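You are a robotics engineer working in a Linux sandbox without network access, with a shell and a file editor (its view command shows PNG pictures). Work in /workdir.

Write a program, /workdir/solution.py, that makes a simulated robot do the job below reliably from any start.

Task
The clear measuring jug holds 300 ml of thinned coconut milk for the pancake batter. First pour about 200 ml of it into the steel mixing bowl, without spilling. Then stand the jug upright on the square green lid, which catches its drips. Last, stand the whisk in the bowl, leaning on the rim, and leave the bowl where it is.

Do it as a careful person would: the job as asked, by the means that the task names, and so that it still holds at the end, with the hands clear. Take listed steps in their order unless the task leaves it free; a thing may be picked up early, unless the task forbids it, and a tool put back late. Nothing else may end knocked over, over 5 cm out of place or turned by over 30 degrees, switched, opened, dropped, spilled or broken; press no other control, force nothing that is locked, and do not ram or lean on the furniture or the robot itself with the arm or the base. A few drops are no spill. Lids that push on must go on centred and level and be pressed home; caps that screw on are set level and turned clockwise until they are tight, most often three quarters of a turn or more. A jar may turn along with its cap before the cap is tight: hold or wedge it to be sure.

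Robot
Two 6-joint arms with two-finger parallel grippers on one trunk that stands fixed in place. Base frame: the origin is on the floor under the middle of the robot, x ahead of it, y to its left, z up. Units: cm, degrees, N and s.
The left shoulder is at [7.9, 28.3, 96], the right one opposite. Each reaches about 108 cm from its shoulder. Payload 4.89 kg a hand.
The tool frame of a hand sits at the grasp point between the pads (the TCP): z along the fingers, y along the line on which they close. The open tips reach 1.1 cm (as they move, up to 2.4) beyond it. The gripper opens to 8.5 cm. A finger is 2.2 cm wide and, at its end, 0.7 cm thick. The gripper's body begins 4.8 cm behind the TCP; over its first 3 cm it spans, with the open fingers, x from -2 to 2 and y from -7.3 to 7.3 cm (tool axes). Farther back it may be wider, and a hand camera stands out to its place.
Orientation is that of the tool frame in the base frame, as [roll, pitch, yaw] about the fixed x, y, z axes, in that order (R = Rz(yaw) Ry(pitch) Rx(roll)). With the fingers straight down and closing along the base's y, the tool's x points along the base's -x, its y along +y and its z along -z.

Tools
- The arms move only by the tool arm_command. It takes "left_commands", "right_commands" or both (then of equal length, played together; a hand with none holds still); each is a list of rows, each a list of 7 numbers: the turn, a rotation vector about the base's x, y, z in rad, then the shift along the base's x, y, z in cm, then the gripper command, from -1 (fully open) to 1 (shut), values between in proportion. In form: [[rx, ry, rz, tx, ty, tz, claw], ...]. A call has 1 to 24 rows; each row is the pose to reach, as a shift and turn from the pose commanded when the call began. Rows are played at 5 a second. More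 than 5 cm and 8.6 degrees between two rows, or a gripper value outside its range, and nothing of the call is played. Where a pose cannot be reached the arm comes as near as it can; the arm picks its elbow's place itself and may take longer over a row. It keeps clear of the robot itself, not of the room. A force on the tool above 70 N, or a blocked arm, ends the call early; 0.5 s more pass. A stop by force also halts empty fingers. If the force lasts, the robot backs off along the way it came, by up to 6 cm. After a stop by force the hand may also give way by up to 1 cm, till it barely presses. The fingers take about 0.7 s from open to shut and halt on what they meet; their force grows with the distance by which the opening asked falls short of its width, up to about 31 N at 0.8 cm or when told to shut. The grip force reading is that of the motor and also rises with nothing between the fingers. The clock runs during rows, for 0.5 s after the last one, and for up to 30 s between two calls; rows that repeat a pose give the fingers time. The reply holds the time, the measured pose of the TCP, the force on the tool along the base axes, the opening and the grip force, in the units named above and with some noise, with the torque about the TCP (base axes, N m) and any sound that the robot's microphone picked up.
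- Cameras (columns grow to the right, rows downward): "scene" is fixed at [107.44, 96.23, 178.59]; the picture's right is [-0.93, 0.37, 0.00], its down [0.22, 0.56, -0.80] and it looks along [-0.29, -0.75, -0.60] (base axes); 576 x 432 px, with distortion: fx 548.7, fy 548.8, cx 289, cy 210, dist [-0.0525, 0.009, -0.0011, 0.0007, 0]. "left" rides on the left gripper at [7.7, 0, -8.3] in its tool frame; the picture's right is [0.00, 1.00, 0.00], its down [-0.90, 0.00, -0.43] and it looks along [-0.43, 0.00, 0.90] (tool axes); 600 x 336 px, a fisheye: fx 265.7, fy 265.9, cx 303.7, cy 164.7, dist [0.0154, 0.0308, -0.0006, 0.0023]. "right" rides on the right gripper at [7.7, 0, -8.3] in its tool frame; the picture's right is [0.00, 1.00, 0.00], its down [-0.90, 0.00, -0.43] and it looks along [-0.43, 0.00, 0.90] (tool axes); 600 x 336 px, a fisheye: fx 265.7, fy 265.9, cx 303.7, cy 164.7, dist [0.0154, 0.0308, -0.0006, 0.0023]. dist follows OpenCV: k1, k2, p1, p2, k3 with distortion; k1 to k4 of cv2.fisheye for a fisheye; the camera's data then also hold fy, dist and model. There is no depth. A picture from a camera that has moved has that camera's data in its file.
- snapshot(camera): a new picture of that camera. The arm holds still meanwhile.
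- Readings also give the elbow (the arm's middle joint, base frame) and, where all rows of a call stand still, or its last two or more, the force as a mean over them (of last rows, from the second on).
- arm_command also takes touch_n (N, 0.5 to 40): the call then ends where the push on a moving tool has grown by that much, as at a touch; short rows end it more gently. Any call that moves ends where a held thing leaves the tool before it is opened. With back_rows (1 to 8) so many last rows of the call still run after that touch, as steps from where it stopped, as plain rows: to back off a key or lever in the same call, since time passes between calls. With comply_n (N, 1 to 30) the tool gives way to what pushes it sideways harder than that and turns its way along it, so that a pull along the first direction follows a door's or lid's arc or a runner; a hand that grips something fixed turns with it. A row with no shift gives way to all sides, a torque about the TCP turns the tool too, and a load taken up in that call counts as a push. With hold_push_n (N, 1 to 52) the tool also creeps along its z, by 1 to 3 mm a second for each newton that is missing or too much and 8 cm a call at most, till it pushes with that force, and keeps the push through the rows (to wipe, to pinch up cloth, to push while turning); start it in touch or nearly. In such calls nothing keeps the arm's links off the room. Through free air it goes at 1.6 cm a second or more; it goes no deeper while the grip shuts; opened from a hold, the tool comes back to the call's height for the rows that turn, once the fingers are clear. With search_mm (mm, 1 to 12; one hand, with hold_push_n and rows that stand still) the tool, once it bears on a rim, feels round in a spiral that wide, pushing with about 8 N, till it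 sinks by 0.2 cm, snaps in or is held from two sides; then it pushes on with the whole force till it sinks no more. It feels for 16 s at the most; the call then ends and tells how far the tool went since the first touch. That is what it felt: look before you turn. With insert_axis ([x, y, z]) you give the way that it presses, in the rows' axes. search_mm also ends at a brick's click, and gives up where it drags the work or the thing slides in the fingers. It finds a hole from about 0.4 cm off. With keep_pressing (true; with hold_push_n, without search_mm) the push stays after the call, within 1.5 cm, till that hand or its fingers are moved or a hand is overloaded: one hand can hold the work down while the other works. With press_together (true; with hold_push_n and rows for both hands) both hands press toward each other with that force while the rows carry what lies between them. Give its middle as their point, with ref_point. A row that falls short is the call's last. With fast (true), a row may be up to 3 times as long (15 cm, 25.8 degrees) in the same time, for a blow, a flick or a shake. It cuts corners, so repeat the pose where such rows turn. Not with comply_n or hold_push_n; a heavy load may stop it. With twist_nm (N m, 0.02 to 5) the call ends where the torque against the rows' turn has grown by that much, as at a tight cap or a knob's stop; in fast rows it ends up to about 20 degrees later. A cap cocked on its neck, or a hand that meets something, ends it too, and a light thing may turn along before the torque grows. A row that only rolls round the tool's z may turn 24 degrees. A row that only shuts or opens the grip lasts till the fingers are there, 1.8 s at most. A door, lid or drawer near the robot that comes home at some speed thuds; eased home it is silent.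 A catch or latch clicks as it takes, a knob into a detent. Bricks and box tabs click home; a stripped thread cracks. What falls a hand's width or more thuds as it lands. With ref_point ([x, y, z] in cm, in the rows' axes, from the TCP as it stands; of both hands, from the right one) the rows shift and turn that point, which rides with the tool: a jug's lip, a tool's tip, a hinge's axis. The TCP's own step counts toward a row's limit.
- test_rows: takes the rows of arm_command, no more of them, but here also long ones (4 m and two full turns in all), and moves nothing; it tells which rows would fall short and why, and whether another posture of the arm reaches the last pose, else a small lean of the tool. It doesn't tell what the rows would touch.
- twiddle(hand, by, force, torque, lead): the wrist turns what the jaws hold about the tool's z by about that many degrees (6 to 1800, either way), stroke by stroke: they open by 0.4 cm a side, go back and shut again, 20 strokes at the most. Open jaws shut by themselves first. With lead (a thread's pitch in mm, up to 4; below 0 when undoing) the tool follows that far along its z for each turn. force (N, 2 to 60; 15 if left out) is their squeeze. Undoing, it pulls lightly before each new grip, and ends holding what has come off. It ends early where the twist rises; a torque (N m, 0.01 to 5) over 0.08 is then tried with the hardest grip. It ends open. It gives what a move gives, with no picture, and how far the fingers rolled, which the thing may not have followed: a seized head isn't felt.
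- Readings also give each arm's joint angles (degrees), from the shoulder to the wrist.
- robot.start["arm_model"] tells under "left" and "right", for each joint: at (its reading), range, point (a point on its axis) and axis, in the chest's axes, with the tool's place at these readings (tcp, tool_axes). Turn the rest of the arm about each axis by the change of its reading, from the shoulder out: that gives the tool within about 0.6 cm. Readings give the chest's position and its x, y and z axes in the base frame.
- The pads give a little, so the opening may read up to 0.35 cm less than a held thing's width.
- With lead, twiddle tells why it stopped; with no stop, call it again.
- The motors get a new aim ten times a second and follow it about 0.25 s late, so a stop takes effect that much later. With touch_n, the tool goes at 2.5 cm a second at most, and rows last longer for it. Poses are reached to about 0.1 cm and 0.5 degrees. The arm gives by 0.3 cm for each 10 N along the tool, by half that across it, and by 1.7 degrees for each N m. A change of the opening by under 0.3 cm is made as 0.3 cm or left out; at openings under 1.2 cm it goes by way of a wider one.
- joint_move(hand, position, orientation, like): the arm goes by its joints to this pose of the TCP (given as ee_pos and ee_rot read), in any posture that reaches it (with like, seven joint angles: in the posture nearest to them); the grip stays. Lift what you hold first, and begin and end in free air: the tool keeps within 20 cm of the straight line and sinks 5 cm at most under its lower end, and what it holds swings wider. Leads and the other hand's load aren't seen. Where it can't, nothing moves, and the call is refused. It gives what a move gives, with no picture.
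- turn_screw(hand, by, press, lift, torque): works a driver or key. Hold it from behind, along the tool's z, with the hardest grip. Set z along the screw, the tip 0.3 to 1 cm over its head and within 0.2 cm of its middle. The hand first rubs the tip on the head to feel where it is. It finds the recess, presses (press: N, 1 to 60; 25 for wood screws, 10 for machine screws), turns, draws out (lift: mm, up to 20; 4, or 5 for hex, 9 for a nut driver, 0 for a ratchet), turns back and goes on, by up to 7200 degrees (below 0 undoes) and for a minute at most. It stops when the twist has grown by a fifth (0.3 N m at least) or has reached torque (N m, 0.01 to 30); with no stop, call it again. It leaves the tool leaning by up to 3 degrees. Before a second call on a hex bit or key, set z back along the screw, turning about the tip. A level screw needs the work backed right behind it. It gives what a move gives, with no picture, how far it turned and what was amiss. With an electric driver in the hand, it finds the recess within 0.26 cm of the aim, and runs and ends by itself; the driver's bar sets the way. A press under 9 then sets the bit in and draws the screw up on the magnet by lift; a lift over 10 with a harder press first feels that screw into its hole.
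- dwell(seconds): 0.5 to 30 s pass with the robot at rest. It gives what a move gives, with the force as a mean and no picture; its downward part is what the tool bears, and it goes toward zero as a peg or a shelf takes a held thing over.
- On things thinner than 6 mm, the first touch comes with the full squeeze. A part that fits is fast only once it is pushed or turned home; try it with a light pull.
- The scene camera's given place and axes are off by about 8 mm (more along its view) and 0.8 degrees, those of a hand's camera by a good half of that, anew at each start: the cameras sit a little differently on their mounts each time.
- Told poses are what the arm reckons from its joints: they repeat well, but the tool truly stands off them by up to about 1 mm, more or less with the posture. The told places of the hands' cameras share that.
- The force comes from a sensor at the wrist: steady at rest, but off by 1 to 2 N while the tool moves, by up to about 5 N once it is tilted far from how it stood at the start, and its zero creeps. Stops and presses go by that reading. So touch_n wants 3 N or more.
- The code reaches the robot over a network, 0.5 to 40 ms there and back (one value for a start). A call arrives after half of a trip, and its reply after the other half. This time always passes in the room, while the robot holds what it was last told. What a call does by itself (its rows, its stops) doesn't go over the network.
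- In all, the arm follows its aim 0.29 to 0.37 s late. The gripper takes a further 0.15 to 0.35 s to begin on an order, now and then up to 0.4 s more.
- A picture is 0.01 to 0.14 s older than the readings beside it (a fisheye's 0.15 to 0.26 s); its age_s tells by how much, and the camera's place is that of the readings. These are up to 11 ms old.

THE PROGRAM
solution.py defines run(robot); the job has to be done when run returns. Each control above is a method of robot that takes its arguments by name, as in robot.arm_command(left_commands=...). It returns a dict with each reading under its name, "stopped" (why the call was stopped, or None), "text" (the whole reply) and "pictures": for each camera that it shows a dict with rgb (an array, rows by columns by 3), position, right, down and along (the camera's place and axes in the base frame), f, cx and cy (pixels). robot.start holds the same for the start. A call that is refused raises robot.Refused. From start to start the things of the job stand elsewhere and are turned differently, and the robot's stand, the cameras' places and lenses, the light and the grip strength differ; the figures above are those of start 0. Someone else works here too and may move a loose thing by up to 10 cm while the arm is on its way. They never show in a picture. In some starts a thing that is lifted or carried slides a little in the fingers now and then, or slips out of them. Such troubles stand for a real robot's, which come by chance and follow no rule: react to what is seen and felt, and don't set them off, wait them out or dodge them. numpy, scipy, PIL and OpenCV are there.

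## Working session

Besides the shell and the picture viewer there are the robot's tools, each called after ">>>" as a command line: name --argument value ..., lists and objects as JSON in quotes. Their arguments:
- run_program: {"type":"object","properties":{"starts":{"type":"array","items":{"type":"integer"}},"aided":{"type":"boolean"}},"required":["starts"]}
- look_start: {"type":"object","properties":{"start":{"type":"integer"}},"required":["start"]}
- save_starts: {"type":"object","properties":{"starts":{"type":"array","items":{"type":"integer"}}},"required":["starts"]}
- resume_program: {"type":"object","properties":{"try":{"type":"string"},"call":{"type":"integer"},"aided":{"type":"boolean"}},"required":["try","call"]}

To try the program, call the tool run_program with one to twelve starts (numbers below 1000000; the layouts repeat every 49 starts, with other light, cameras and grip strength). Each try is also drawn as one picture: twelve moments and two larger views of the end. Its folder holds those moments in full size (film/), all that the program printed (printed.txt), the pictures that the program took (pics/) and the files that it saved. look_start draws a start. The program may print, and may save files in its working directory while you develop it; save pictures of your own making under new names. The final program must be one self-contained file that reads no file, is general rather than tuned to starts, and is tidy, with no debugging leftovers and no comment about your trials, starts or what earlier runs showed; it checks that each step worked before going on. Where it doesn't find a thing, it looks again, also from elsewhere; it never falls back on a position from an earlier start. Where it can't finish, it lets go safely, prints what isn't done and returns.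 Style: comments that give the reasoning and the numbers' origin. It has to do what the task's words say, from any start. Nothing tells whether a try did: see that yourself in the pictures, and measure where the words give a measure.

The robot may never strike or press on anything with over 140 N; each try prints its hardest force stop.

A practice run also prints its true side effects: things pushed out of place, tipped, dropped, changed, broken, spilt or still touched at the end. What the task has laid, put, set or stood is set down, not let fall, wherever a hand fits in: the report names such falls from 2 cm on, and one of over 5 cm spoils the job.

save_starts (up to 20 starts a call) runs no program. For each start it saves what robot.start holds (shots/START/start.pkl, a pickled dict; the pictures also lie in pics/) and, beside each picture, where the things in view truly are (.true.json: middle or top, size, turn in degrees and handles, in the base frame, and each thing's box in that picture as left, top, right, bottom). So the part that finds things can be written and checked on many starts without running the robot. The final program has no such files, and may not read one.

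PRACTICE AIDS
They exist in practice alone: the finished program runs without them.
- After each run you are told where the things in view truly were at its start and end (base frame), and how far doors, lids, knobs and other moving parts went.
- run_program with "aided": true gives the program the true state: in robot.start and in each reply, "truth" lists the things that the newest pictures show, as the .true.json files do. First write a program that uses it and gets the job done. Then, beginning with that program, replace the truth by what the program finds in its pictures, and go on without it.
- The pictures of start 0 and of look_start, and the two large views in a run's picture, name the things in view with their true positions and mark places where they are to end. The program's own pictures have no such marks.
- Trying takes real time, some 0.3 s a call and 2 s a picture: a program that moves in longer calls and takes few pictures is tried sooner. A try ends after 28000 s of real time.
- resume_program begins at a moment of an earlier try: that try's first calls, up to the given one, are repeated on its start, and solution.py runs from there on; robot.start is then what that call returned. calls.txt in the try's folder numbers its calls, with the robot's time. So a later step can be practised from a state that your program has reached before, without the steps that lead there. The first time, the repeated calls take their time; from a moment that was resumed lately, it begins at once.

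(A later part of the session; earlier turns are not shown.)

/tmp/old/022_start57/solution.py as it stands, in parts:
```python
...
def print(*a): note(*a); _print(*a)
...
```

View /workdir/runs/042_start572314/film.png

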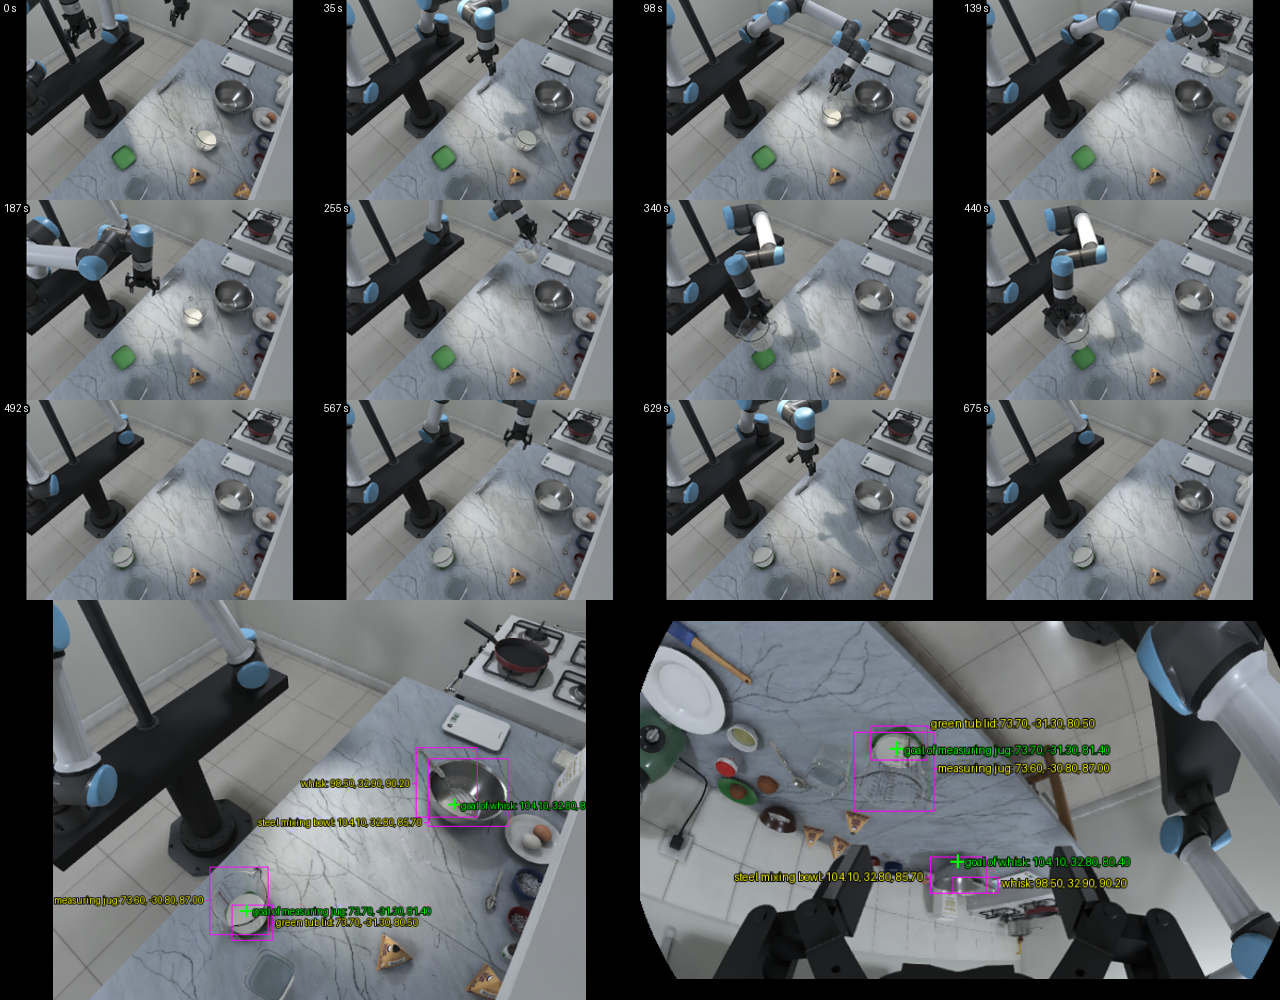

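View /workdir/runs/042_start454807/film.png

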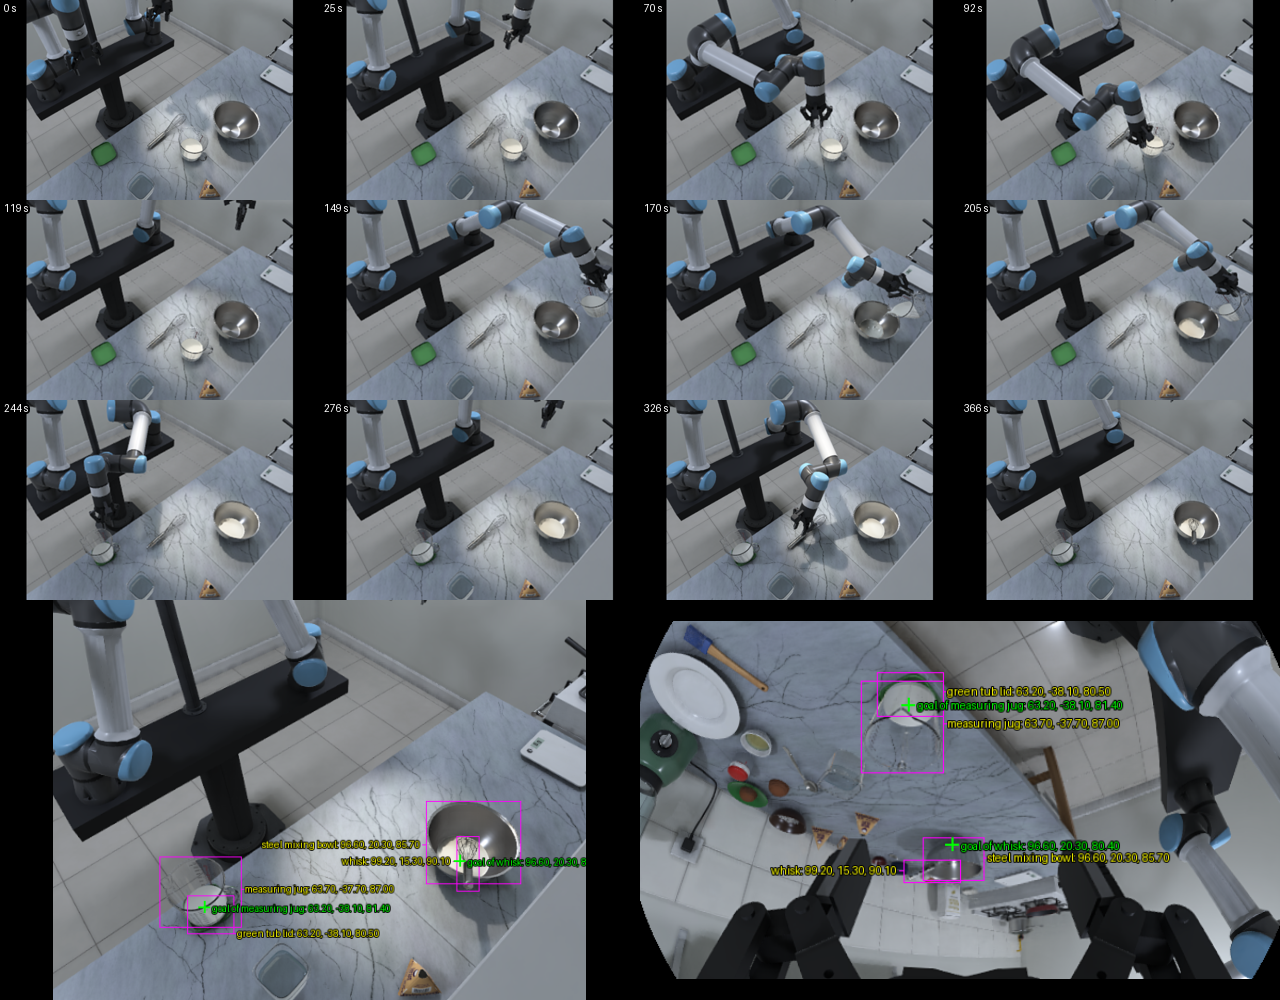

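View /workdir/runs/042_start233733/film.png

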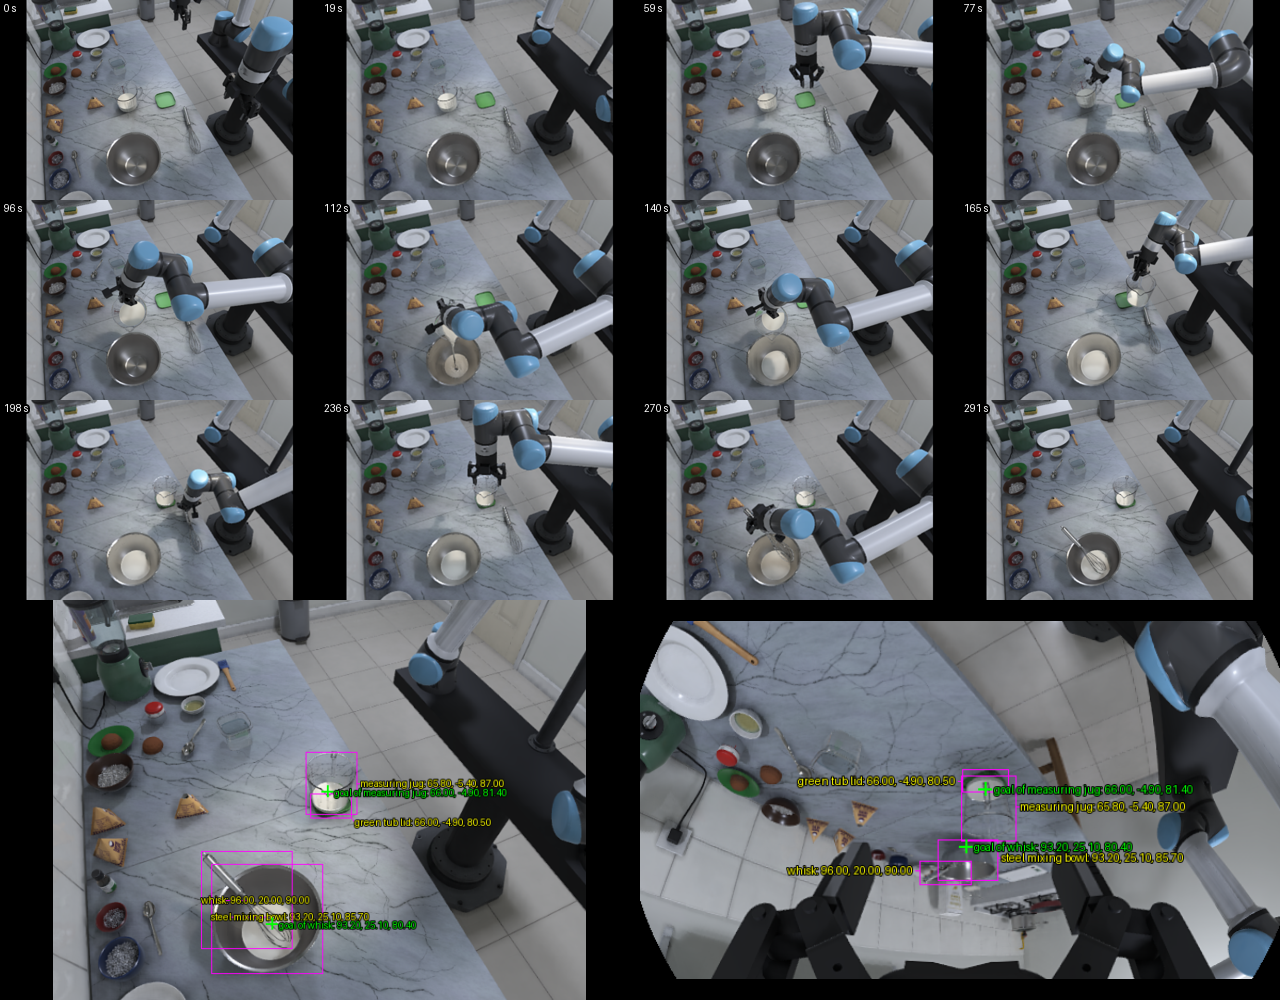

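```bash
cd /workdir && cp solution.py solution_v37.py && cp -r src src_v37 && OMP_NUM_THREADS=1 python tools/slides.py runs/042_start944799 runs/042_start572314 runs/042_start454807 runs/042_start233733 2>&1 | tail
```

```text
042_start944799  | 86s lean 20: 0.39 slid -0.1 rx -1 ry 1 309ml | 142s lean 29: 0.45 slid 3.8 rx 0 ry 3 303ml | 230s lean 29: 0.58 slid 0.1 rx -1 ry 1 303ml
042_start572314  | 80s lean 48: 0.51 slid -0.3 rx 0 ry 3 289ml | 122s lean 29: 0.63 slid -0.4 rx 3 ry 0 315ml | 160s lean 20: 0.47 slid 0.9 rx 0 ry 6 311ml | 242s lean 29: 0.63 slid -0.0 rx 1 ry 0 306ml | 430s lean 20: 0.37 slid 2.7 rx -0 ry -0 295ml
042_start454807  | 86s lean 20: 0.55 slid 0.8 rx 2 ry -0 291ml | 138s lean 29: 0.68 slid -0.1 rx -0 ry 1 283ml
042_start233733  | 77s lean 29: 0.46 slid 0.3 rx 1 ry 1 299ml
```

```bash
cd /workdir && cat src/30_view.py src/32_shapes.py
```

```text
# ---------------------------------------------------------------- cameras

MOUNT = shift(7.7, 0, -8.3) @ turn("y", -25.5) @ turn("z", 90)  # a hand's camera in its tool's frame
WORKTOP = ((44, 118), (-62, 62))  # the stretch of counter that the arms can work on


def blurred(image, sigma):
    return cv2.GaussianBlur(image, (0, 0), sigma)


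def slopes(image):
    return cv2.Sobel(image, -1, 1, 0, scale=1 / 8), cv2.Sobel(image, -1, 0, 1, scale=1 / 8)


def level_grid(extent, step, height):
    """Points on a level plane this high over the counter; x grows with the column, y with the row."""
    x, y = np.meshgrid(np.arange(*extent[0], step), np.arange(*extent[1], step))
    return np.stack([x, y, np.full_like(x, COUNTER + height)], -1)


class View:
    """One picture with its camera. Pixels that show the robot's own fingers, or nothing, are NaN."""

    def __init__(self, name, picture, opening=None):
        self.name, self.picture, self.opening = name, picture, opening
        self.told = pose(picture["position"], np.column_stack([picture["right"], picture["down"], picture["along"]]))
        self.camera = self.told
        self.slopes = functools.cache(lambda kind: slopes(blurred(self.image(kind), 0.7)))

    def correct(self, error):
        """Take the camera to sit this much off its told place."""
        self.camera = self.told @ error

    def image(self, kind):
        """The picture as logarithms, so that an edge counts the same in light and shade.

        The milk is lighter than the bluish counter or, where that shines, at least warmer in colour.
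        The lid stands out by green against the rest, and the jug's lettering by red against green.
        """
        red, green, blue = np.moveaxis(self.picture["rgb"] + np.float32(12), -1, 0)  # the 12 damps dark grain
        value = {"grey": (red + green + blue) / 3, "warm": red ** 2.1 / blue ** 1.4,
                 "green": 2 * green / (red + blue), "red": red / green}[kind]
        return np.where(self.blind_spots(), np.nan, np.log(value))

    def blind_spots(self):
        mask = np.zeros(self.picture["rgb"].shape[:2], np.uint8)
        if self.opening is None:
            return mask
        # The fisheye's image circle ends 66 degrees off its axis.
        rows, columns = np.indices(mask.shape)
        mask[np.hypot(columns - self.picture["cx"], rows - self.picture["cy"]) > 1.15 * self.picture["f"]] = 1
        # A finger's outline (y, z) on the side that faces the camera; the tip moves back as it opens.
        half, tip = self.opening / 2, np.interp(self.opening, [2.5, 4.5, 8.5], [2.4, 2.15, 1.1])
        outline = np.array([[half, tip], [half + 0.8, tip], [half + 1.5, tip - 0.9], [half + 1.6, tip - 3.9],
                            [half + 3.6, tip - 4.2], [max(7.3, half + 4.3), -6.8], [half / 2, -6.8],
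                            [0.78 * half, tip - 5], [0.78 * half, tip - 2.2], [half, tip]])
        outline = np.concatenate([np.linspace(a, b, 8) for a, b in zip(outline, outline[1:])])
        fingers = np.zeros_like(mask)
        for side in (1, -1):
            points = np.column_stack([np.full(len(outline), 1.1), side * outline[:, 0], outline[:, 1]])
            cv2.fillPoly(fingers, [self.project(apply(self.told @ np.linalg.inv(MOUNT), points)).astype(np.int32)], 1)
        return mask | cv2.dilate(fingers, np.ones((5, 5), np.uint8))

    def project(self, points):
        """Pixels (column, row) of points, by OpenCV's lens models."""
        x, y, z = np.moveaxis((points - self.camera[:3, 3]) @ self.camera[:3, :3], -1, 0)
        k = self.picture["dist"]
        if self.picture["model"] == "fisheye":
            radius = np.hypot(x, y) + 1e-9
            angle = np.arctan2(radius, z)
            scale = angle * np.polyval([*k[3::-1], 1], angle ** 2) / radius
            x, y = x * scale, y * scale
        else:
            x, y = x / z, y / z
            square = x * x + y * y
            scale = np.polyval([k[4], k[1], k[0], 1], square) + 2 * k[2] * y + 2 * k[3] * x
            x, y = x * scale + k[3] * square, y * scale + k[2] * square
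        return np.stack([self.picture["cx"] + self.picture["f"] * x, self.picture["cy"] + self.picture["fy"] * y], -1)

    def pixel_size(self, points):
        return np.linalg.norm(points - self.camera[:3, 3], axis=-1) / self.picture["f"]

    def sample(self, image, points):
        """What an image of this view shows at a two-dimensional array of points."""
        return cv2.remap(image, self.project(points).astype(np.float32), None, cv2.INTER_LINEAR, borderValue=np.nan)

    def plan(self, image, grid):
        """The image as seen from straight above on a level grid, first smoothed to the grid's step."""
        step = grid[0, 1, 0] - grid[0, 0, 0]
        return self.sample(blurred(image, max(0.5, 0.4 * step / self.pixel_size(grid).min())), grid)


def vein_matches(plans, grid):
    """Spots of the marble's pattern that two views both show: the views' numbers, and where each has it."""
    half, play = 14, 40  # in steps of the grid: patches of 6 cm, and the 8 cm that 2 degrees make in a far view
    size = 2 * (half + play) + 1
    for (i, first), (j, second) in itertools.combinations(enumerate(plans), 2):
        both = cv2.erode(np.isfinite(first + second).astype(np.uint8), np.ones((2 * half + 1,) * 2), borderValue=0)
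        first, second = np.nan_to_num(first), np.nan_to_num(second)
        corners = cv2.goodFeaturesToTrack(first, 120, 0.01, half, mask=both, blockSize=half)
        second = np.pad(second, half + play)
        for column, row in [] if corners is None else corners[:, 0].astype(int):
            patch = first[row - half:row + half + 1, column - half:column + half + 1]
            scores = cv2.matchTemplate(second[row:row + size, column:column + size], patch, cv2.TM_CCOEFF_NORMED)
            _, best, _, (x, y) = cv2.minMaxLoc(scores[1:-1, 1:-1])
            if best > 0.6 and best >= scores.max():
                near = scores[y:y + 3, x:x + 3]
                off = np.array([x + vertex(*near[1]), y + vertex(*near[:, 1]), 0]) + [1 - play, 1 - play, 0]
                yield i, j, grid[row, column], grid[row, column] + off * (grid[0, 1, 0] - grid[0, 0, 0])


def vertex(before, peak, after):
    """Where the parabola through three evenly spaced values has its top, counted from the middle one."""
    return np.clip((before - after) / np.minimum(2 * (before - 2 * peak + after), -1e-9), -0.5, 0.5)


def mounting_errors(views):
    """How each camera sits off its told place: the errors under which all views agree about the counter."""
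    grid = level_grid(WORKTOP, 0.2, 0)
    plans = [view.plan(view.image("grey"), grid) for view in views]
    plans = [np.tanh((plan - blurred(plan, 2.5)) / 0.05) for plan in plans]  # fine pattern, all equally strong
    matches = list(vein_matches(plans, grid))
    names = sorted({view.name for view in views})
    if len(matches) < 30:
        return {name: np.eye(4) for name in names}
    which = np.array([match[:2] for match in matches])
    spots = np.array([match[2:] for match in matches])
    told = np.array([view.told for view in views])
    rays = np.einsum("mpi,mpij->mpj", spots - told[which, :3, 3], told[which, :3, :3])
    spread = np.linalg.norm(rays, axis=-1).max(-1, keepdims=True) / 600  # half a pixel or so
    # The maker's figures for how far off the cameras are, in cm and degrees.
    likely = np.array([[0.8] * 6 if name == "scene" else [0.45] * 6 for name in names])

    def misfits(errors):
        errors = errors.reshape(-1, 6)
        cameras = np.array([view.told @ nudge(errors[names.index(view.name)]) for view in views])[which]
        eyes, ways = cameras[..., :3, 3], np.einsum("mpij,mpj->mpi", cameras[..., :3, :3], rays)
        hits = eyes + ways * (COUNTER - eyes[..., 2:]) / ways[..., 2:]
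        return np.r_[((hits[:, 0] - hits[:, 1])[:, :2] / spread).ravel(), (errors / likely / 2).ravel()]

    errors = np.zeros(likely.size)
    for scale in (20, 8, 3, 1):  # narrowing in on the matches that really lie on the counter
        errors = least_squares(misfits, errors, loss="cauchy", f_scale=scale).x
    return {name: nudge(six) for name, six in zip(names, errors.reshape(-1, 6))}


# ---------------------------------------------------------------- what the things look like
# Each shape gives the lines that a thing shows to an eye; their figures are the utensils' own measures.

# A line that a thing shows, in the base frame. It is looked for in one of a view's images, either as a
# band of some width in which anything may be light or dark, or (width 0) as an edge that is lighter inside.
Line = collections.namedtuple("Line", "points image width shown", defaults=[True])


def circle(radius, height, count):
    angles = np.linspace(0, 2 * np.pi, count, endpoint=False)
    return np.column_stack([radius * np.cos(angles), radius * np.sin(angles), np.full(count, height)])


def bowl_lines(place, eye, level):
    return [Line(apply(place, circle(radius, BOWL_HEIGHT - 0.1, 90)), "grey", 0.1) for radius in (10.7, BOWL_RIM)]


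def lid_lines(place, eye, level):
    """The lid is a superellipse. Against the counter one sees its far side's top and its near side's foot."""
    ring = circle(1, 0, 80)
    ring *= LID_HALF / np.linalg.norm(ring, ord=4.6, axis=1, keepdims=True)
    near = np.sum(np.cross(np.gradient(ring, axis=0), UP) * (apply(np.linalg.inv(place), eye) - ring), 1) > 0
    return [Line(apply(place, ring + 1.05 * UP), "green", 0, ~near),
            Line(apply(place, ring + 0.15 * UP), "green", 0, near)]


def milk_lines(place, eye, level):
    """The outline of the milk in the jug, whose surface lies this far over the middle of the jug's foot."""
    outward, up = circle(1, 0, 90), place[2, :3]
    foot = (JUG_INSIDE + 0.1) * outward + JUG_FLOOR * UP  # the white shows to the middle of the clear wall
    slope = UP + JUG_FLARE * outward
    depth = level - foot @ up
    on_wall = foot + slope * (depth / (slope @ up))[:, None]
    across = up * [1, 1, 0] / max(up[0] ** 2 + up[1] ** 2, 1e-9)
    surface = np.where(depth[:, None] > 0, on_wall, foot + depth[:, None] * across)  # tipped, it bares the floor
    near = np.sum((outward - JUG_FLARE * UP) * (apply(np.linalg.inv(place), eye) - foot), 1) > 0
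    return [Line(apply(place, surface), "warm", 0, ~near | (depth < 0)),
            Line(apply(place, foot), "warm", 0, near & (depth > 0))]


def milk_volume(place, level):
    """The milk under that level, summed over 200 slices of the jug, each of them a segment of a circle."""
    up, rises = place[2, :3], (np.arange(200) + 0.5) / 200 * (JUG_HEIGHT - JUG_FLOOR)
    radii = JUG_INSIDE + JUG_FLARE * rises
    reach = np.clip((level - up[2] * (JUG_FLOOR + rises)) / max(np.hypot(up[0], up[1]), 0.02) / radii, -1, 1)
    return np.mean(radii ** 2 * (np.arccos(-reach) + reach * np.sqrt(1 - reach ** 2))) * (JUG_HEIGHT - JUG_FLOOR)


def milk_level(place, volume):
    return brentq(lambda level: milk_volume(place, level) - max(volume, 1), -10, 15)


def scale_lines(place, eye, level):
    """The scales printed on both sides of the jug, each two rails with lettering between, unless seen edge-on."""
    heights = np.linspace(4.3, 10.5, 10)
    rail = np.column_stack([JUG_INSIDE + 0.3 + JUG_FLARE * (heights - JUG_FLOOR), 0 * heights, heights])
    frames = [place @ turn("z", side + off) for side in (90, -90) for off in (-8.4, 0, 8.4)]
    return [Line(apply(frame, rail), "grey", 0.12, abs(unit(apply(np.linalg.inv(frame), eye) - rail)[:, 0]) > 0.2)
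            for frame in frames]


def jug_lines(place, eye, level):
    """The clear jug shows by its rim, the V of its spout, its handle, its print and the milk."""
    rim = circle(JUG_RIM, JUG_HEIGHT - 0.1, 110)[5:-4]
    across = np.linspace(-1.5, 1.5, 20)
    spout = np.column_stack([np.minimum(JUG_LIP - 1.2 * abs(across), JUG_LIP - 0.2), across, 0 * across + rim[0, 2]])
    handle = [np.linspace([-6.8, side, 10.4], [-9.2, side, 10.2], 8) for side in (-0.65, 0.65)]
    heights = np.linspace(3, 10, 16)
    bow = np.interp(heights, [3, 5, 7.5, 9.3, 10], [-6.5, -8.3, -9.3, -9.3, -9])
    ear = np.column_stack([bow, 0 * heights, heights])
    return ([Line(apply(place, points), "grey", 0.14) for points in (rim, spout, *handle)]
            + [Line(apply(place, ear), "grey", 0.3)]
            + scale_lines(place, eye, level) + milk_lines(place, eye, level))


def whisk_lines(place, eye, level):
    """The whisk is all streaks: the sheen along its steel handle and the wires. Only the handle's ends run across."""
    lying = place @ shift(0, 0, 1.9) @ turn("y", -4.1)  # on the counter the axis rises toward the balloon
    axis = lying[:3, 0]
    aside = unit(np.cross(axis, eye - lying[:3, 3]))

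    def outline(along, radii):
        return lying[:3, 3] + np.outer(along, axis) + np.outer(radii, aside)

    grip, wires = np.linspace(-12.7, -2.5, 16), np.r_[np.linspace(-1, 12, 14), 12.5, 13, 13.4, 13.8, 14.1, 14.3]
    balloon = np.interp(wires, [-1, 2, 5, 8, 10, 12, 13, 13.8, 14.4], [0.55, 1.15, 1.95, 2.5, 2.6, 2.3, 1.85, 1.2, 0.2])
    arc = np.linspace(-0.6, 0.6, 8)
    crown = np.sqrt(0.75 ** 2 - arc ** 2)[:, None] * np.cross(aside, axis)
    return ([Line(outline(grip, 0 * grip + side), "grey", 0.2) for side in (-0.8, -0.27, 0.27, 0.8)]
            + [Line(outline(wires, balloon * side), "grey", 0.25) for side in (-0.95, -0.5, 0.5, 0.95)]
            + [Line(outline(0 * arc + end, arc) + crown, "grey", 0.15) for end in (-13.1, -1.7)])


SHAPES = {"bowl": bowl_lines, "lid": lid_lines, "jug": jug_lines, "whisk": whisk_lines}
```

```bash
cd /workdir && cat src/34_fit.py src/36_eyes.py; echo ------; grep -n -i 'truth\|open(\|pickle\|json\|imwrite\|trial\|layout\|debug\|earlier run' solution.py; cmp solution.py runs/042_start941571/solution.py && echo same as tested; python - <<'EOF'
import ast,re
s=open('solution.py').read(); t=ast.parse(s)
names=[n.name for n in ast.walk(t) if isinstance(n,(ast.FunctionDef,ast.ClassDef))]+[x.id for n in t.body if isinstance(n,ast.Assign) for x in ast.walk(n.targets[0]) if isinstance(x,ast.Name)]
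print('unused:',[n for n in set(names) if len(re.findall(r'\b'+n+r'\b',s))<2])
EOF
```

```text
# ---------------------------------------------------------------- finding things

GRAIN = 0.012  # a slope of the logarithmic images, per pixel, that is no more than the cameras' grain
Sighting = collections.namedtuple("Sighting", "place level score")


def line_profiles(view, line, offsets, moved=()):
    """For each visible point of a line: how much the picture looks like the line at these offsets across it,
    and the offsets that the moved copies of the line have there. Offsets are in cm at the point's distance."""
    pixels, size = view.project(line.points), view.pixel_size(line.points)
    along = unit(np.gradient(pixels, axis=0))
    across = along @ [[0, 1], [-1, 0]]
    spots = (pixels[:, None] + across[:, None] * (offsets / size[:, None])[..., None]).astype(np.float32)
    slope = np.stack([cv2.remap(part, spots, None, cv2.INTER_LINEAR, borderValue=np.nan)
                      for part in view.slopes(line.image)], -1)
    crosswise, lengthwise = (np.einsum("pok,pk->po", slope, way) for way in (across, along))
    # A slope counts by its direction, and only by the logarithm of its strength, so faint lines count too.
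    square = crosswise ** 2 + lengthwise ** 2
    match = np.log1p(square / GRAIN ** 2) * (crosswise ** 2 - lengthwise ** 2) / (square + GRAIN ** 2) / 4
    if not line.width:
        match *= crosswise < 0
    shown = line.shown & np.isfinite(match[:, len(offsets) // 2])
    match = gaussian_filter1d(np.nan_to_num(match), max(line.width, 0.04) / (offsets[1] - offsets[0]), axis=1)
    shifts = np.array([np.sum((view.project(copy.points) - pixels) * across, 1) * size for copy in moved])
    return match[shown], shifts.reshape(-1, len(pixels)).T[shown]


def agreement(view, line):
    """How much the picture looks like the line, at each of its visible points."""
    return line_profiles(view, line, np.linspace(-0.6, 0.6, 13))[0][:, 6]


def runs_on(views, whisk):
    """Whether the streaks run on where the whisk's handle should end: then they are some straight edge.

    A clear line that is crossed squarely counts about -1, the end of a real handle about 0.
    """
    ends = [agreement(view, whisk_lines(whisk.place, view.camera[:3, 3], 0)[-1]) for view in views]
    return sum(end.sum() for end in ends) < -0.6 * sum(map(len, ends))


def shows_in_most(name, views, sighting):
    """Whether most of the views that have the place in sight agree. A plate, say, lies lower than the
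    bowl's rim, and so passes for that from one or two spots only."""
    marks = [np.concatenate([agreement(view, line) for line in
                             SHAPES[name](sighting.place, view.camera[:3, 3], sighting.level)]) for view in views]
    votes = [mark.mean() > 0.6 * sighting.score for mark in marks if len(mark) > 20]
    return sum(votes) > len(votes) / 2


def facing(views, jug):
    """The jug that was sighted, turned to where its spout, handle and print agree best with the pictures."""
    def outlines(place):
        return sum(agreement(view, line).sum()
                   for view in views for line in jug_lines(place, view.camera[:3, 3], jug.level) if line.width)

    def lettering(place):
        """How much redder than its rails the lettering on the right side is; that on the left side is not."""
        total = 0
        for view in views:
            before, letters, after = scale_lines(place, view.camera[:3, 3], jug.level)[3:]
            red = view.sample(view.image("red"), np.array([before.points, letters.points, after.points]))
            total += np.nansum(([-0.5, 1, -0.5] @ red) * letters.shown)
        return total

    # The rails look the same half a turn round. The factor makes the two measures about equally large.
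    best = max((jug.place @ turn("z", angle) for angle in range(0, 360, 4)), key=outlines)
    return max(best, best @ turn("z", 180), key=lambda place: outlines(place) + 40 * lettering(place))


def fit(name, views, guess, level, spread, pivot=np.eye(4)):
    """The pose near a guess in which a thing's lines agree best with the pictures, and its milk's level.

    Spread tells how far off the guess may be: in shift and turn at the pivot (a frame on the thing), and in level.
    Random tries narrow in on the best ones, on profiles that sharpen as they do; a stray edge can't hold that up.
    """
    def state(change):
        return guess @ pivot @ nudge(change[:6] * spread[:6]) @ np.linalg.inv(pivot), level + change[6] * spread[6]

    def lines(change, view):
        place, height = state(change)
        return SHAPES[name](place, view.camera[:3, 3], height)

    random, spread = np.random.default_rng(0), np.array(spread)
    best, scatter = np.zeros(7), np.eye(7)
    offsets, step = np.linspace(-2.5, 2.5, 167, retstep=True)
    for rounds in (5, 5, 8):
        start = best
        parts = [line_profiles(view, line, offsets, moved) for view in views
                 for line, *moved in zip(lines(start, view), *(lines(start + 0.05 * way, view) for way in np.eye(7)))]
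        match, shifts = (np.concatenate(part).astype(np.float32) for part in zip(*parts))
        if len(match) < 20:
            return Sighting(guess, level, 0.0)
        rows = np.indices((len(match), 1000), np.float32)[0]
        for _ in range(rounds):
            tries = random.multivariate_normal(best, scatter, 1000)
            columns = (shifts @ (tries - start).T / (0.05 * step) + len(offsets) // 2).astype(np.float32)
            softened = gaussian_filter1d(match, 0.3 * np.median(columns.std(1)) + 0.1, axis=1)
            scores = cv2.remap(softened, columns, rows, cv2.INTER_LINEAR).mean(0)
            elite = np.argsort(0.002 * np.sum(tries ** 2, 1) - scores)[:80]
            best, scatter = tries[elite].mean(0), 1.3 * np.cov(tries[elite].T)
    return Sighting(*state(best), scores[elite].mean())


def candidates(name, views, level, extent):
    """The likeliest poses of a thing that stands or lies anywhere in this part of the counter.

    Each of its lines is looked for on the level plane that it lies in. Seen on that plane, the line is
    in the same spot for all views, while whatever is higher or lower is not, and averages out.
    """
    step, reach = 0.4, 40
    far_above = np.array([0, 0, 1000])
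    fields = {}
    for line in SHAPES[name](np.eye(4), far_above, level):
        if np.ptp(line.points[:, 2]) < 2:
            fields.setdefault((line.image, round(line.points[:, 2].mean() * 2) / 2), []).append(line)
    scores, headings = 0, np.arange(0, {"bowl": 1, "lid": 90}.get(name, 360), 5)
    for (image, z), lines in fields.items():
        grid = level_grid(np.add(extent, [-reach * step, reach * step]), step / 2, z)
        field, count = 0, 0.5
        for view in views:
            dx, dy = slopes(view.plan(view.image(image), grid))
            doubled = blurred(np.stack([dx * dx - dy * dy, 2 * dx * dy, dx * dx + dy * dy], -1), 1.5)[::2, ::2]
            field = field + np.nan_to_num(doubled[..., :2] / (doubled[..., 2:] + GRAIN ** 2))
            count = count + np.isfinite(doubled[..., 2:])
        field = (field / count ** 0.75).astype(np.float32)
        templates = np.zeros((len(headings), 2 * reach + 1, 2 * reach + 1, 2), np.float32)
        for template, heading in zip(templates, headings):
            for line in lines:
                points = apply(turn("z", heading), line.points)
                twice = 2 * np.radians(bearing(np.gradient(points, axis=0).T) + 90)
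                column, row = np.round(points[:, :2] / step + reach).astype(int).T
                np.add.at(template, (row, column), (np.array([np.cos(twice), np.sin(twice)]) * line.shown).T)
        scores = scores + np.array([cv2.matchTemplate(field, template, cv2.TM_CCORR) for template in templates])
    peaks = np.argwhere(scores == maximum_filter(scores, (9, 9, 9), mode=("wrap", "nearest", "nearest")))
    peaks = peaks[np.argsort(-scores[tuple(peaks.T)])[:3]]
    return [standing(grid[2 * (row + reach), 2 * (column + reach)], headings[i]) for i, row, column in peaks]


# For each way of meeting a thing: how far off a guess may be (x, y, z, the turns about them, the milk's level),
# and the least score that counts as seen. That lies midway between the thing's score and the bare marble's,
# and lower where the jug hides the lid or the whisk's wires stand against the steel bowl.
SEEING = {
    "bowl": ([0.8, 0.8, 0, 0, 0, 0, 0], 0.33),
    "lid": ([0.6, 0.6, 0, 0, 0, 6, 0], 0.55),
    "jug": ([0.6, 0.6, 0, 0, 0, 2, 0.3], 0.3),
    "whisk": ([0.8, 0.6, 0, 0, 0, 4, 0], 0.33),
    "half-hidden lid": ([0.6, 0.6, 0, 0, 0, 6, 0], 0.33),
    "stacked lid": ([0.3, 0.3, 0, 0, 0, 3, 0], 0.12),
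    "stacked jug": ([0.5, 0.5, 0.3, 2, 2, 2, 0.2], 0.3),
    "leaning whisk": ([0.5, 1.2, 0.4, 0, 3, 6, 0], 0.22),
    "held jug": ([0.4, 0.15, 0.6, 2, 3, 1.5, 0.1], 0.3),  # in the tool's axes: between the pads there is no play
    "tipped jug": ([0.4, 0.15, 0.6, 2, 3, 1.5, 0.3], 0.3),
}


class Eyes:
    """Takes pictures, and finds things in them."""

    def __init__(self, robot):
        self.robot = robot
        self.errors = {}

    def view(self, camera, opening=None):
        view = View(camera, self.robot.snapshot(camera=camera)["pictures"][camera], opening)
        view.correct(self.errors.get(camera, np.eye(4)))
        return view

    def calibrate(self, views):
        self.errors = mounting_errors(views)
        for view in views:
            view.correct(self.errors[view.name])

    def see(self, kind, views, guess, milk, tool=None):
        """The sighting of a thing near a guess, or None. A held thing turns about the tool."""
        spread, least = SEEING[kind]
        pivot = np.eye(4) if tool is None else np.linalg.inv(guess) @ tool
        sighting = fit(kind.split()[-1], views, guess, milk_level(guess, milk), spread, pivot)
        if sighting.score < least or kind == "whisk" and runs_on(views, sighting):
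            return None
        return sighting

    def guesses(self, name, views, milk, near=None):
        """Where a thing may be: anywhere, or as far from its last place as someone might have moved it."""
        extent = WORKTOP if near is None else near[:2, 3:] + [-13, 13]
        return candidates(name, views, milk_level(np.eye(4), milk), extent)


def best_of(sightings):
    return max(filter(None, sightings), key=lambda sighting: sighting.score, default=None)


def unless_beaten(expected, rival):
    """The sighting where a thing was expected, unless another is better by more than two fits differ by chance."""
    return rival if rival and (not expected or rival.score > expected.score + 0.06) else expected
------
same as tested
unused: []
```

```bash
cd /workdir && python - <<'EOF'
import os,random,re
runs=[(int(d[:3]),int(re.findall(r'start(\d+)',d)[0])) for d in os.listdir('runs') if 'start' in d]
used={s for _,s in runs}
last={l:max([n for n,s in runs if s%49==l],default=-1) for l in range(49)}
order=sorted(range(49),key=last.get)
print([(l,last[l]) for l in order[:22]])
random.seed(78); out=[]
for l in order[:12]:
    while True:
        s=random.randrange(1000,20000)*49+l
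        if s not in used: out.append(s); break
print(out)
EOF
```

```text
[(6, 32), (17, 32), (39, 32), (45, 32), (2, 33), (28, 33), (41, 33), (19, 34), (25, 34), (44, 34), (14, 35), (16, 35), (48, 35), (0, 36), (10, 36), (15, 36), (37, 36), (40, 36), (21, 38), (4, 39), (34, 39), (1, 40)]
[350307, 203171, 531052, 462213, 735345, 103810, 285515, 692389, 351992, 805506, 657251, 925528]
```

>>> run_program --starts '[350307,203171,531052,462213,735345,103810,285515,692389,351992,805506,657251,925528]'

```text
start 350307: the program ran to its end; ended at 317 s after 202 calls; force stops 0; side effects: none; picture: runs/043_start350307/film.png
truly, at the start (base frame, cm): measuring jug middle [95.0, 21.0, 86.3], turned -3.0 degrees; steel mixing bowl middle [83.0, 48.3, 85.7], turned -70.0 degrees; green tub lid middle [62.5, -30.7, 80.5], turned -16.0 degrees; whisk middle [61.8, 3.9, 82.7], turned 127.0 degrees; mixing bowl top [83.0, 48.3, 80.4], turned -70.0 degrees
truly, at the end (base frame, cm): measuring jug middle [62.4, -30.3, 87.0], turned 104.0 degrees; steel mixing bowl middle [83.0, 48.3, 85.7], turned -70.0 degrees; green tub lid middle [62.5, -30.8, 80.5], turned -16.0 degrees; whisk middle [88.4, 46.7, 90.2], turned 165.0 degrees; mixing bowl top [83.0, 48.3, 80.4], turned -70.0 degrees
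truly, parts that move: kitchen scale tare button slides from 0 (shut) to 2 (open) mm: -0 at the start, -0 to -0 on the way, -0 at the end
Done, with 194 ml poured.

start 203171: the program ran to its end; ended at 221 s after 142 calls; force stops 0; side effects: none; picture: runs/043_start203171/film.png
truly, at the start (base frame, cm): measuring jug middle [83.4, -13.6, 86.3], turned 80.0 degrees; steel mixing bowl middle [78.4, 19.1, 85.7], turned -27.0 degrees; green tub lid middle [63.0, -34.1, 80.5], turned 17.0 degrees; whisk middle [57.1, -9.2, 82.6], turned -33.0 degrees; mixing bowl top [78.4, 19.1, 80.4], turned -27.0 degrees
truly, at the end (base frame, cm): measuring jug middle [63.1, -33.5, 87.0], turned 75.0 degrees; steel mixing bowl middle [78.4, 19.1, 85.7], turned -27.0 degrees; green tub lid middle [63.0, -34.1, 80.5], turned 17.0 degrees; whisk middle [72.7, 19.1, 90.1], turned -2.0 degrees; mixing bowl top [78.4, 19.1, 80.4], turned -27.0 degrees
truly, parts that move: kitchen scale tare button slides from 0 (shut) to 2 (open) mm: -0 at the start, -0 to -0 on the way, -0 at the end
Done, with 193 ml poured.

start 531052: the program ran to its end; ended at 267 s after 167 calls; force stops 0; side effects: none; picture: runs/043_start531052/film.png
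truly, at the start (base frame, cm): measuring jug middle [83.5, -2.0, 86.3], turned -139.0 degrees; steel mixing bowl middle [90.2, 26.2, 85.7], turned -44.0 degrees; green tub lid middle [74.1, -25.2, 80.5], turned -94.0 degrees; whisk middle [61.3, 4.7, 82.7], turned 104.0 degrees; mixing bowl top [90.2, 26.2, 80.4], turned -44.0 degrees
truly, at the end (base frame, cm): measuring jug middle [73.6, -25.9, 87.0], turned -164.0 degrees; steel mixing bowl middle [90.2, 26.2, 85.7], turned -44.0 degrees; green tub lid middle [74.2, -25.2, 80.5], turned -94.0 degrees; whisk middle [92.8, 21.3, 90.2], turned 116.0 degrees; mixing bowl top [90.2, 26.2, 80.4], turned -44.0 degrees
truly, parts that move: kitchen scale tare button slides from 0 (shut) to 2 (open) mm: -0 at the start, -0 to -0 on the way, -0 at the end
Done, with 194 ml poured.

start 462213: the program ran to its end; ended at 242 s after 145 calls; force stops 0; side effects: none; picture: runs/043_start462213/film.png
truly, at the start (base frame, cm): measuring jug middle [84.3, -12.4, 86.3], turned -169.0 degrees; steel mixing bowl middle [90.6, 26.1, 85.7], turned 67.0 degrees; green tub lid middle [58.6, -31.8, 80.5], turned -137.0 degrees; whisk middle [59.7, 9.6, 82.7], turned 55.0 degrees; mixing bowl top [90.6, 26.1, 80.4], turned 67.0 degrees
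truly, at the end (base frame, cm): measuring jug middle [58.0, -31.5, 87.0], turned 151.0 degrees; steel mixing bowl middle [90.6, 26.1, 85.7], turned 67.0 degrees; green tub lid middle [58.6, -31.8, 80.5], turned -137.0 degrees; whisk middle [92.1, 20.6, 90.1], turned 106.0 degrees; mixing bowl top [90.6, 26.1, 80.4], turned 67.0 degrees
Done, with 202 ml poured.

start 735345: the program ran to its end; ended at 279 s after 174 calls; force stops 0; side effects: none; picture: runs/043_start735345/film.png
truly, at the start (base frame, cm): measuring jug middle [83.6, -21.9, 86.3], turned 93.0 degrees; steel mixing bowl middle [87.0, 21.3, 85.7], turned 155.0 degrees; green tub lid middle [59.2, -29.9, 80.5], turned 14.0 degrees; whisk middle [58.3, 9.7, 82.7], turned 70.0 degrees; mixing bowl top [87.0, 21.3, 80.4], turned 155.0 degrees
truly, at the end (base frame, cm): measuring jug middle [59.3, -30.7, 87.0], turned -87.0 degrees; steel mixing bowl middle [87.0, 21.3, 85.7], turned 155.0 degrees; green tub lid middle [59.2, -30.0, 80.5], turned 14.0 degrees; whisk middle [88.2, 15.6, 90.1], turned 104.0 degrees; mixing bowl top [87.0, 21.3, 80.4], turned 155.0 degrees
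truly, parts that move: kitchen scale tare button slides from 0 (shut) to 2 (open) mm: -0 at the start, -0 to -0 on the way, -0 at the end
Done, with 200 ml poured.

start 103810: the program ran to its end; ended at 390 s after 232 calls; force stops 0; side effects: none; picture: runs/043_start103810/film.png
truly, at the start (base frame, cm): measuring jug middle [82.2, -14.4, 86.3], turned 107.0 degrees; steel mixing bowl middle [77.9, 33.1, 85.7], turned 105.0 degrees; green tub lid middle [57.3, -29.8, 80.5], turned 175.0 degrees; whisk middle [56.3, 2.4, 82.7], turned 78.0 degrees; mixing bowl top [77.9, 33.1, 80.4], turned 105.0 degrees
truly, at the end (base frame, cm): measuring jug middle [56.8, -29.7, 86.8], turned 163.0 degrees; steel mixing bowl middle [77.9, 33.1, 85.7], turned 105.0 degrees; green tub lid middle [57.5, -29.9, 80.5], turned 175.0 degrees; whisk middle [80.6, 27.9, 90.0], turned 120.0 degrees; mixing bowl top [77.9, 33.1, 80.4], turned 105.0 degrees
Trouble: the jug does not sit well in the fingers.
Trouble: the jug does not sit well in the fingers.
Done, with 195 ml poured.

start 285515: the program ran to its end; ended at 227 s after 144 calls; force stops 0; side effects: none; picture: runs/043_start285515/film.png
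truly, at the start (base frame, cm): measuring jug middle [81.5, 11.3, 86.3], turned -80.0 degrees; steel mixing bowl middle [88.1, 44.9, 85.7], turned -102.0 degrees; green tub lid middle [57.6, -42.7, 80.5], turned 80.0 degrees; whisk middle [61.5, 11.6, 82.7], turned 89.0 degrees; mixing bowl top [88.1, 44.9, 80.4], turned -102.0 degrees
truly, at the end (base frame, cm): measuring jug middle [57.0, -42.3, 87.0], turned 133.0 degrees; steel mixing bowl middle [88.1, 44.9, 85.7], turned -102.0 degrees; green tub lid middle [57.6, -42.7, 80.5], turned 80.0 degrees; whisk middle [90.7, 39.8, 90.1], turned 117.0 degrees; mixing bowl top [88.1, 44.9, 80.4], turned -102.0 degrees
truly, parts that move: kitchen scale tare button slides from 0 (shut) to 2 (open) mm: -0 at the start, -0 to -0 on the way, -0 at the end
Done, with 194 ml poured.

start 692389: the program ran to its end; ended at 215 s after 140 calls; force stops 0; side effects: none; picture: runs/043_start692389/film.png
truly, at the start (base frame, cm): measuring jug middle [81.5, -0.1, 86.3], turned -178.0 degrees; steel mixing bowl middle [91.6, 22.8, 85.7], turned -164.0 degrees; green tub lid middle [62.7, -30.2, 80.5], turned -49.0 degrees; whisk middle [65.8, 11.7, 82.7], turned 98.0 degrees; mixing bowl top [91.6, 22.8, 80.4], turned -164.0 degrees
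truly, at the end (base frame, cm): measuring jug middle [62.5, -30.6, 87.0], turned -149.0 degrees; steel mixing bowl middle [91.6, 22.8, 85.7], turned -164.0 degrees; green tub lid middle [62.8, -30.3, 80.5], turned -50.0 degrees; whisk middle [93.0, 17.3, 90.2], turned 103.0 degrees; mixing bowl top [91.6, 22.8, 80.4], turned -164.0 degrees
Done, with 199 ml poured.

start 351992: the program ran to its end; ended at 216 s after 141 calls; force stops 0; side effects: none; picture: runs/043_start351992/film.png
truly, at the start (base frame, cm): measuring jug middle [83.0, -4.4, 86.3], turned -176.0 degrees; steel mixing bowl middle [84.1, 31.4, 85.7], turned -50.0 degrees; green tub lid middle [71.2, -24.9, 80.5], turned 29.0 degrees; whisk middle [59.6, -1.1, 82.7], turned -74.0 degrees; mixing bowl top [84.1, 31.4, 80.4], turned -50.0 degrees
truly, at the end (base frame, cm): measuring jug middle [70.5, -25.1, 87.0], turned -163.0 degrees; steel mixing bowl middle [84.1, 31.4, 85.7], turned -50.0 degrees; green tub lid middle [71.2, -24.9, 80.5], turned 29.0 degrees; whisk middle [81.4, 36.4, 90.2], turned -61.0 degrees; mixing bowl top [84.1, 31.4, 80.4], turned -50.0 degrees
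truly, parts that move: kitchen scale tare button slides from 0 (shut) to 2 (open) mm: -0 at the start, -0 to -0 on the way, -0 at the end
Done, with 199 ml poured.

start 805506: the program ran to its end; ended at 250 s after 156 calls; force stops 0; side effects: none; picture: runs/043_start805506/film.png
truly, at the start (base frame, cm): measuring jug middle [81.4, -13.8, 86.3], turned 159.0 degrees; steel mixing bowl middle [79.2, 27.5, 85.7], turned 177.0 degrees; green tub lid middle [59.7, -33.8, 80.5], turned 135.0 degrees; whisk middle [55.7, 19.2, 82.7], turned -96.0 degrees; mixing bowl top [79.2, 27.5, 80.4], turned 177.0 degrees
truly, at the end (base frame, cm): measuring jug middle [59.3, -33.6, 87.0], turned 164.0 degrees; steel mixing bowl middle [79.2, 27.5, 85.7], turned 177.0 degrees; green tub lid middle [59.8, -33.8, 80.5], turned 135.0 degrees; whisk middle [80.7, 33.1, 90.0], turned -105.0 degrees; mixing bowl top [79.2, 27.5, 80.4], turned 177.0 degrees
truly, parts that move: kitchen scale tare button slides from 0 (shut) to 2 (open) mm: -0 at the start, -0 to -0 on the way, -0 at the end
Done, with 200 ml poured.

start 657251: the program ran to its end; ended at 240 s after 149 calls; force stops 0; side effects: none; picture: runs/043_start657251/film.png
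truly, at the start (base frame, cm): measuring jug middle [91.2, -18.5, 86.3], turned 53.0 degrees; steel mixing bowl middle [84.9, 38.2, 85.7], turned 129.0 degrees; green tub lid middle [63.9, -25.3, 80.5], turned 151.0 degrees; whisk middle [80.1, 12.2, 82.7], turned 22.0 degrees; mixing bowl top [84.9, 38.2, 80.4], turned 129.0 degrees
truly, at the end (base frame, cm): measuring jug middle [64.5, -25.3, 87.0], turned -3.0 degrees; steel mixing bowl middle [84.9, 38.2, 85.7], turned 129.0 degrees; green tub lid middle [63.9, -25.3, 80.5], turned 151.0 degrees; whisk middle [81.9, 33.4, 90.2], turned 59.0 degrees; mixing bowl top [84.9, 38.2, 80.4], turned 129.0 degrees
truly, parts that move: kitchen scale tare button slides from 0 (shut) to 2 (open) mm: -0 at the start, -0 to -0 on the way, -0 at the end
Done, with 193 ml poured.

start 925528: the program ran to its end; ended at 288 s after 179 calls; force stops 0; side effects: none; picture: runs/043_start925528/film.png
truly, at the start (base frame, cm): measuring jug middle [83.9, -2.3, 86.3], turned -100.0 degrees; steel mixing bowl middle [88.6, 35.3, 85.7], turned -47.0 degrees; green tub lid middle [57.4, -39.3, 80.5], turned -94.0 degrees; whisk middle [60.1, 1.1, 82.7], turned -24.0 degrees; mixing bowl top [88.6, 35.3, 80.4], turned -47.0 degrees
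truly, at the end (base frame, cm): measuring jug middle [56.7, -39.6, 86.9], turned -162.0 degrees; steel mixing bowl middle [88.6, 35.3, 85.7], turned -47.0 degrees; green tub lid middle [57.3, -39.4, 80.5], turned -93.0 degrees; whisk middle [88.4, 29.5, 90.0], turned 90.0 degrees; mixing bowl top [88.6, 35.3, 80.4], turned -47.0 degrees
truly, parts that move: kitchen scale tare button slides from 0 (shut) to 2 (open) mm: -0 at the start, -0 to -0 on the way, -0 at the end
Done, with 196 ml poured.
```

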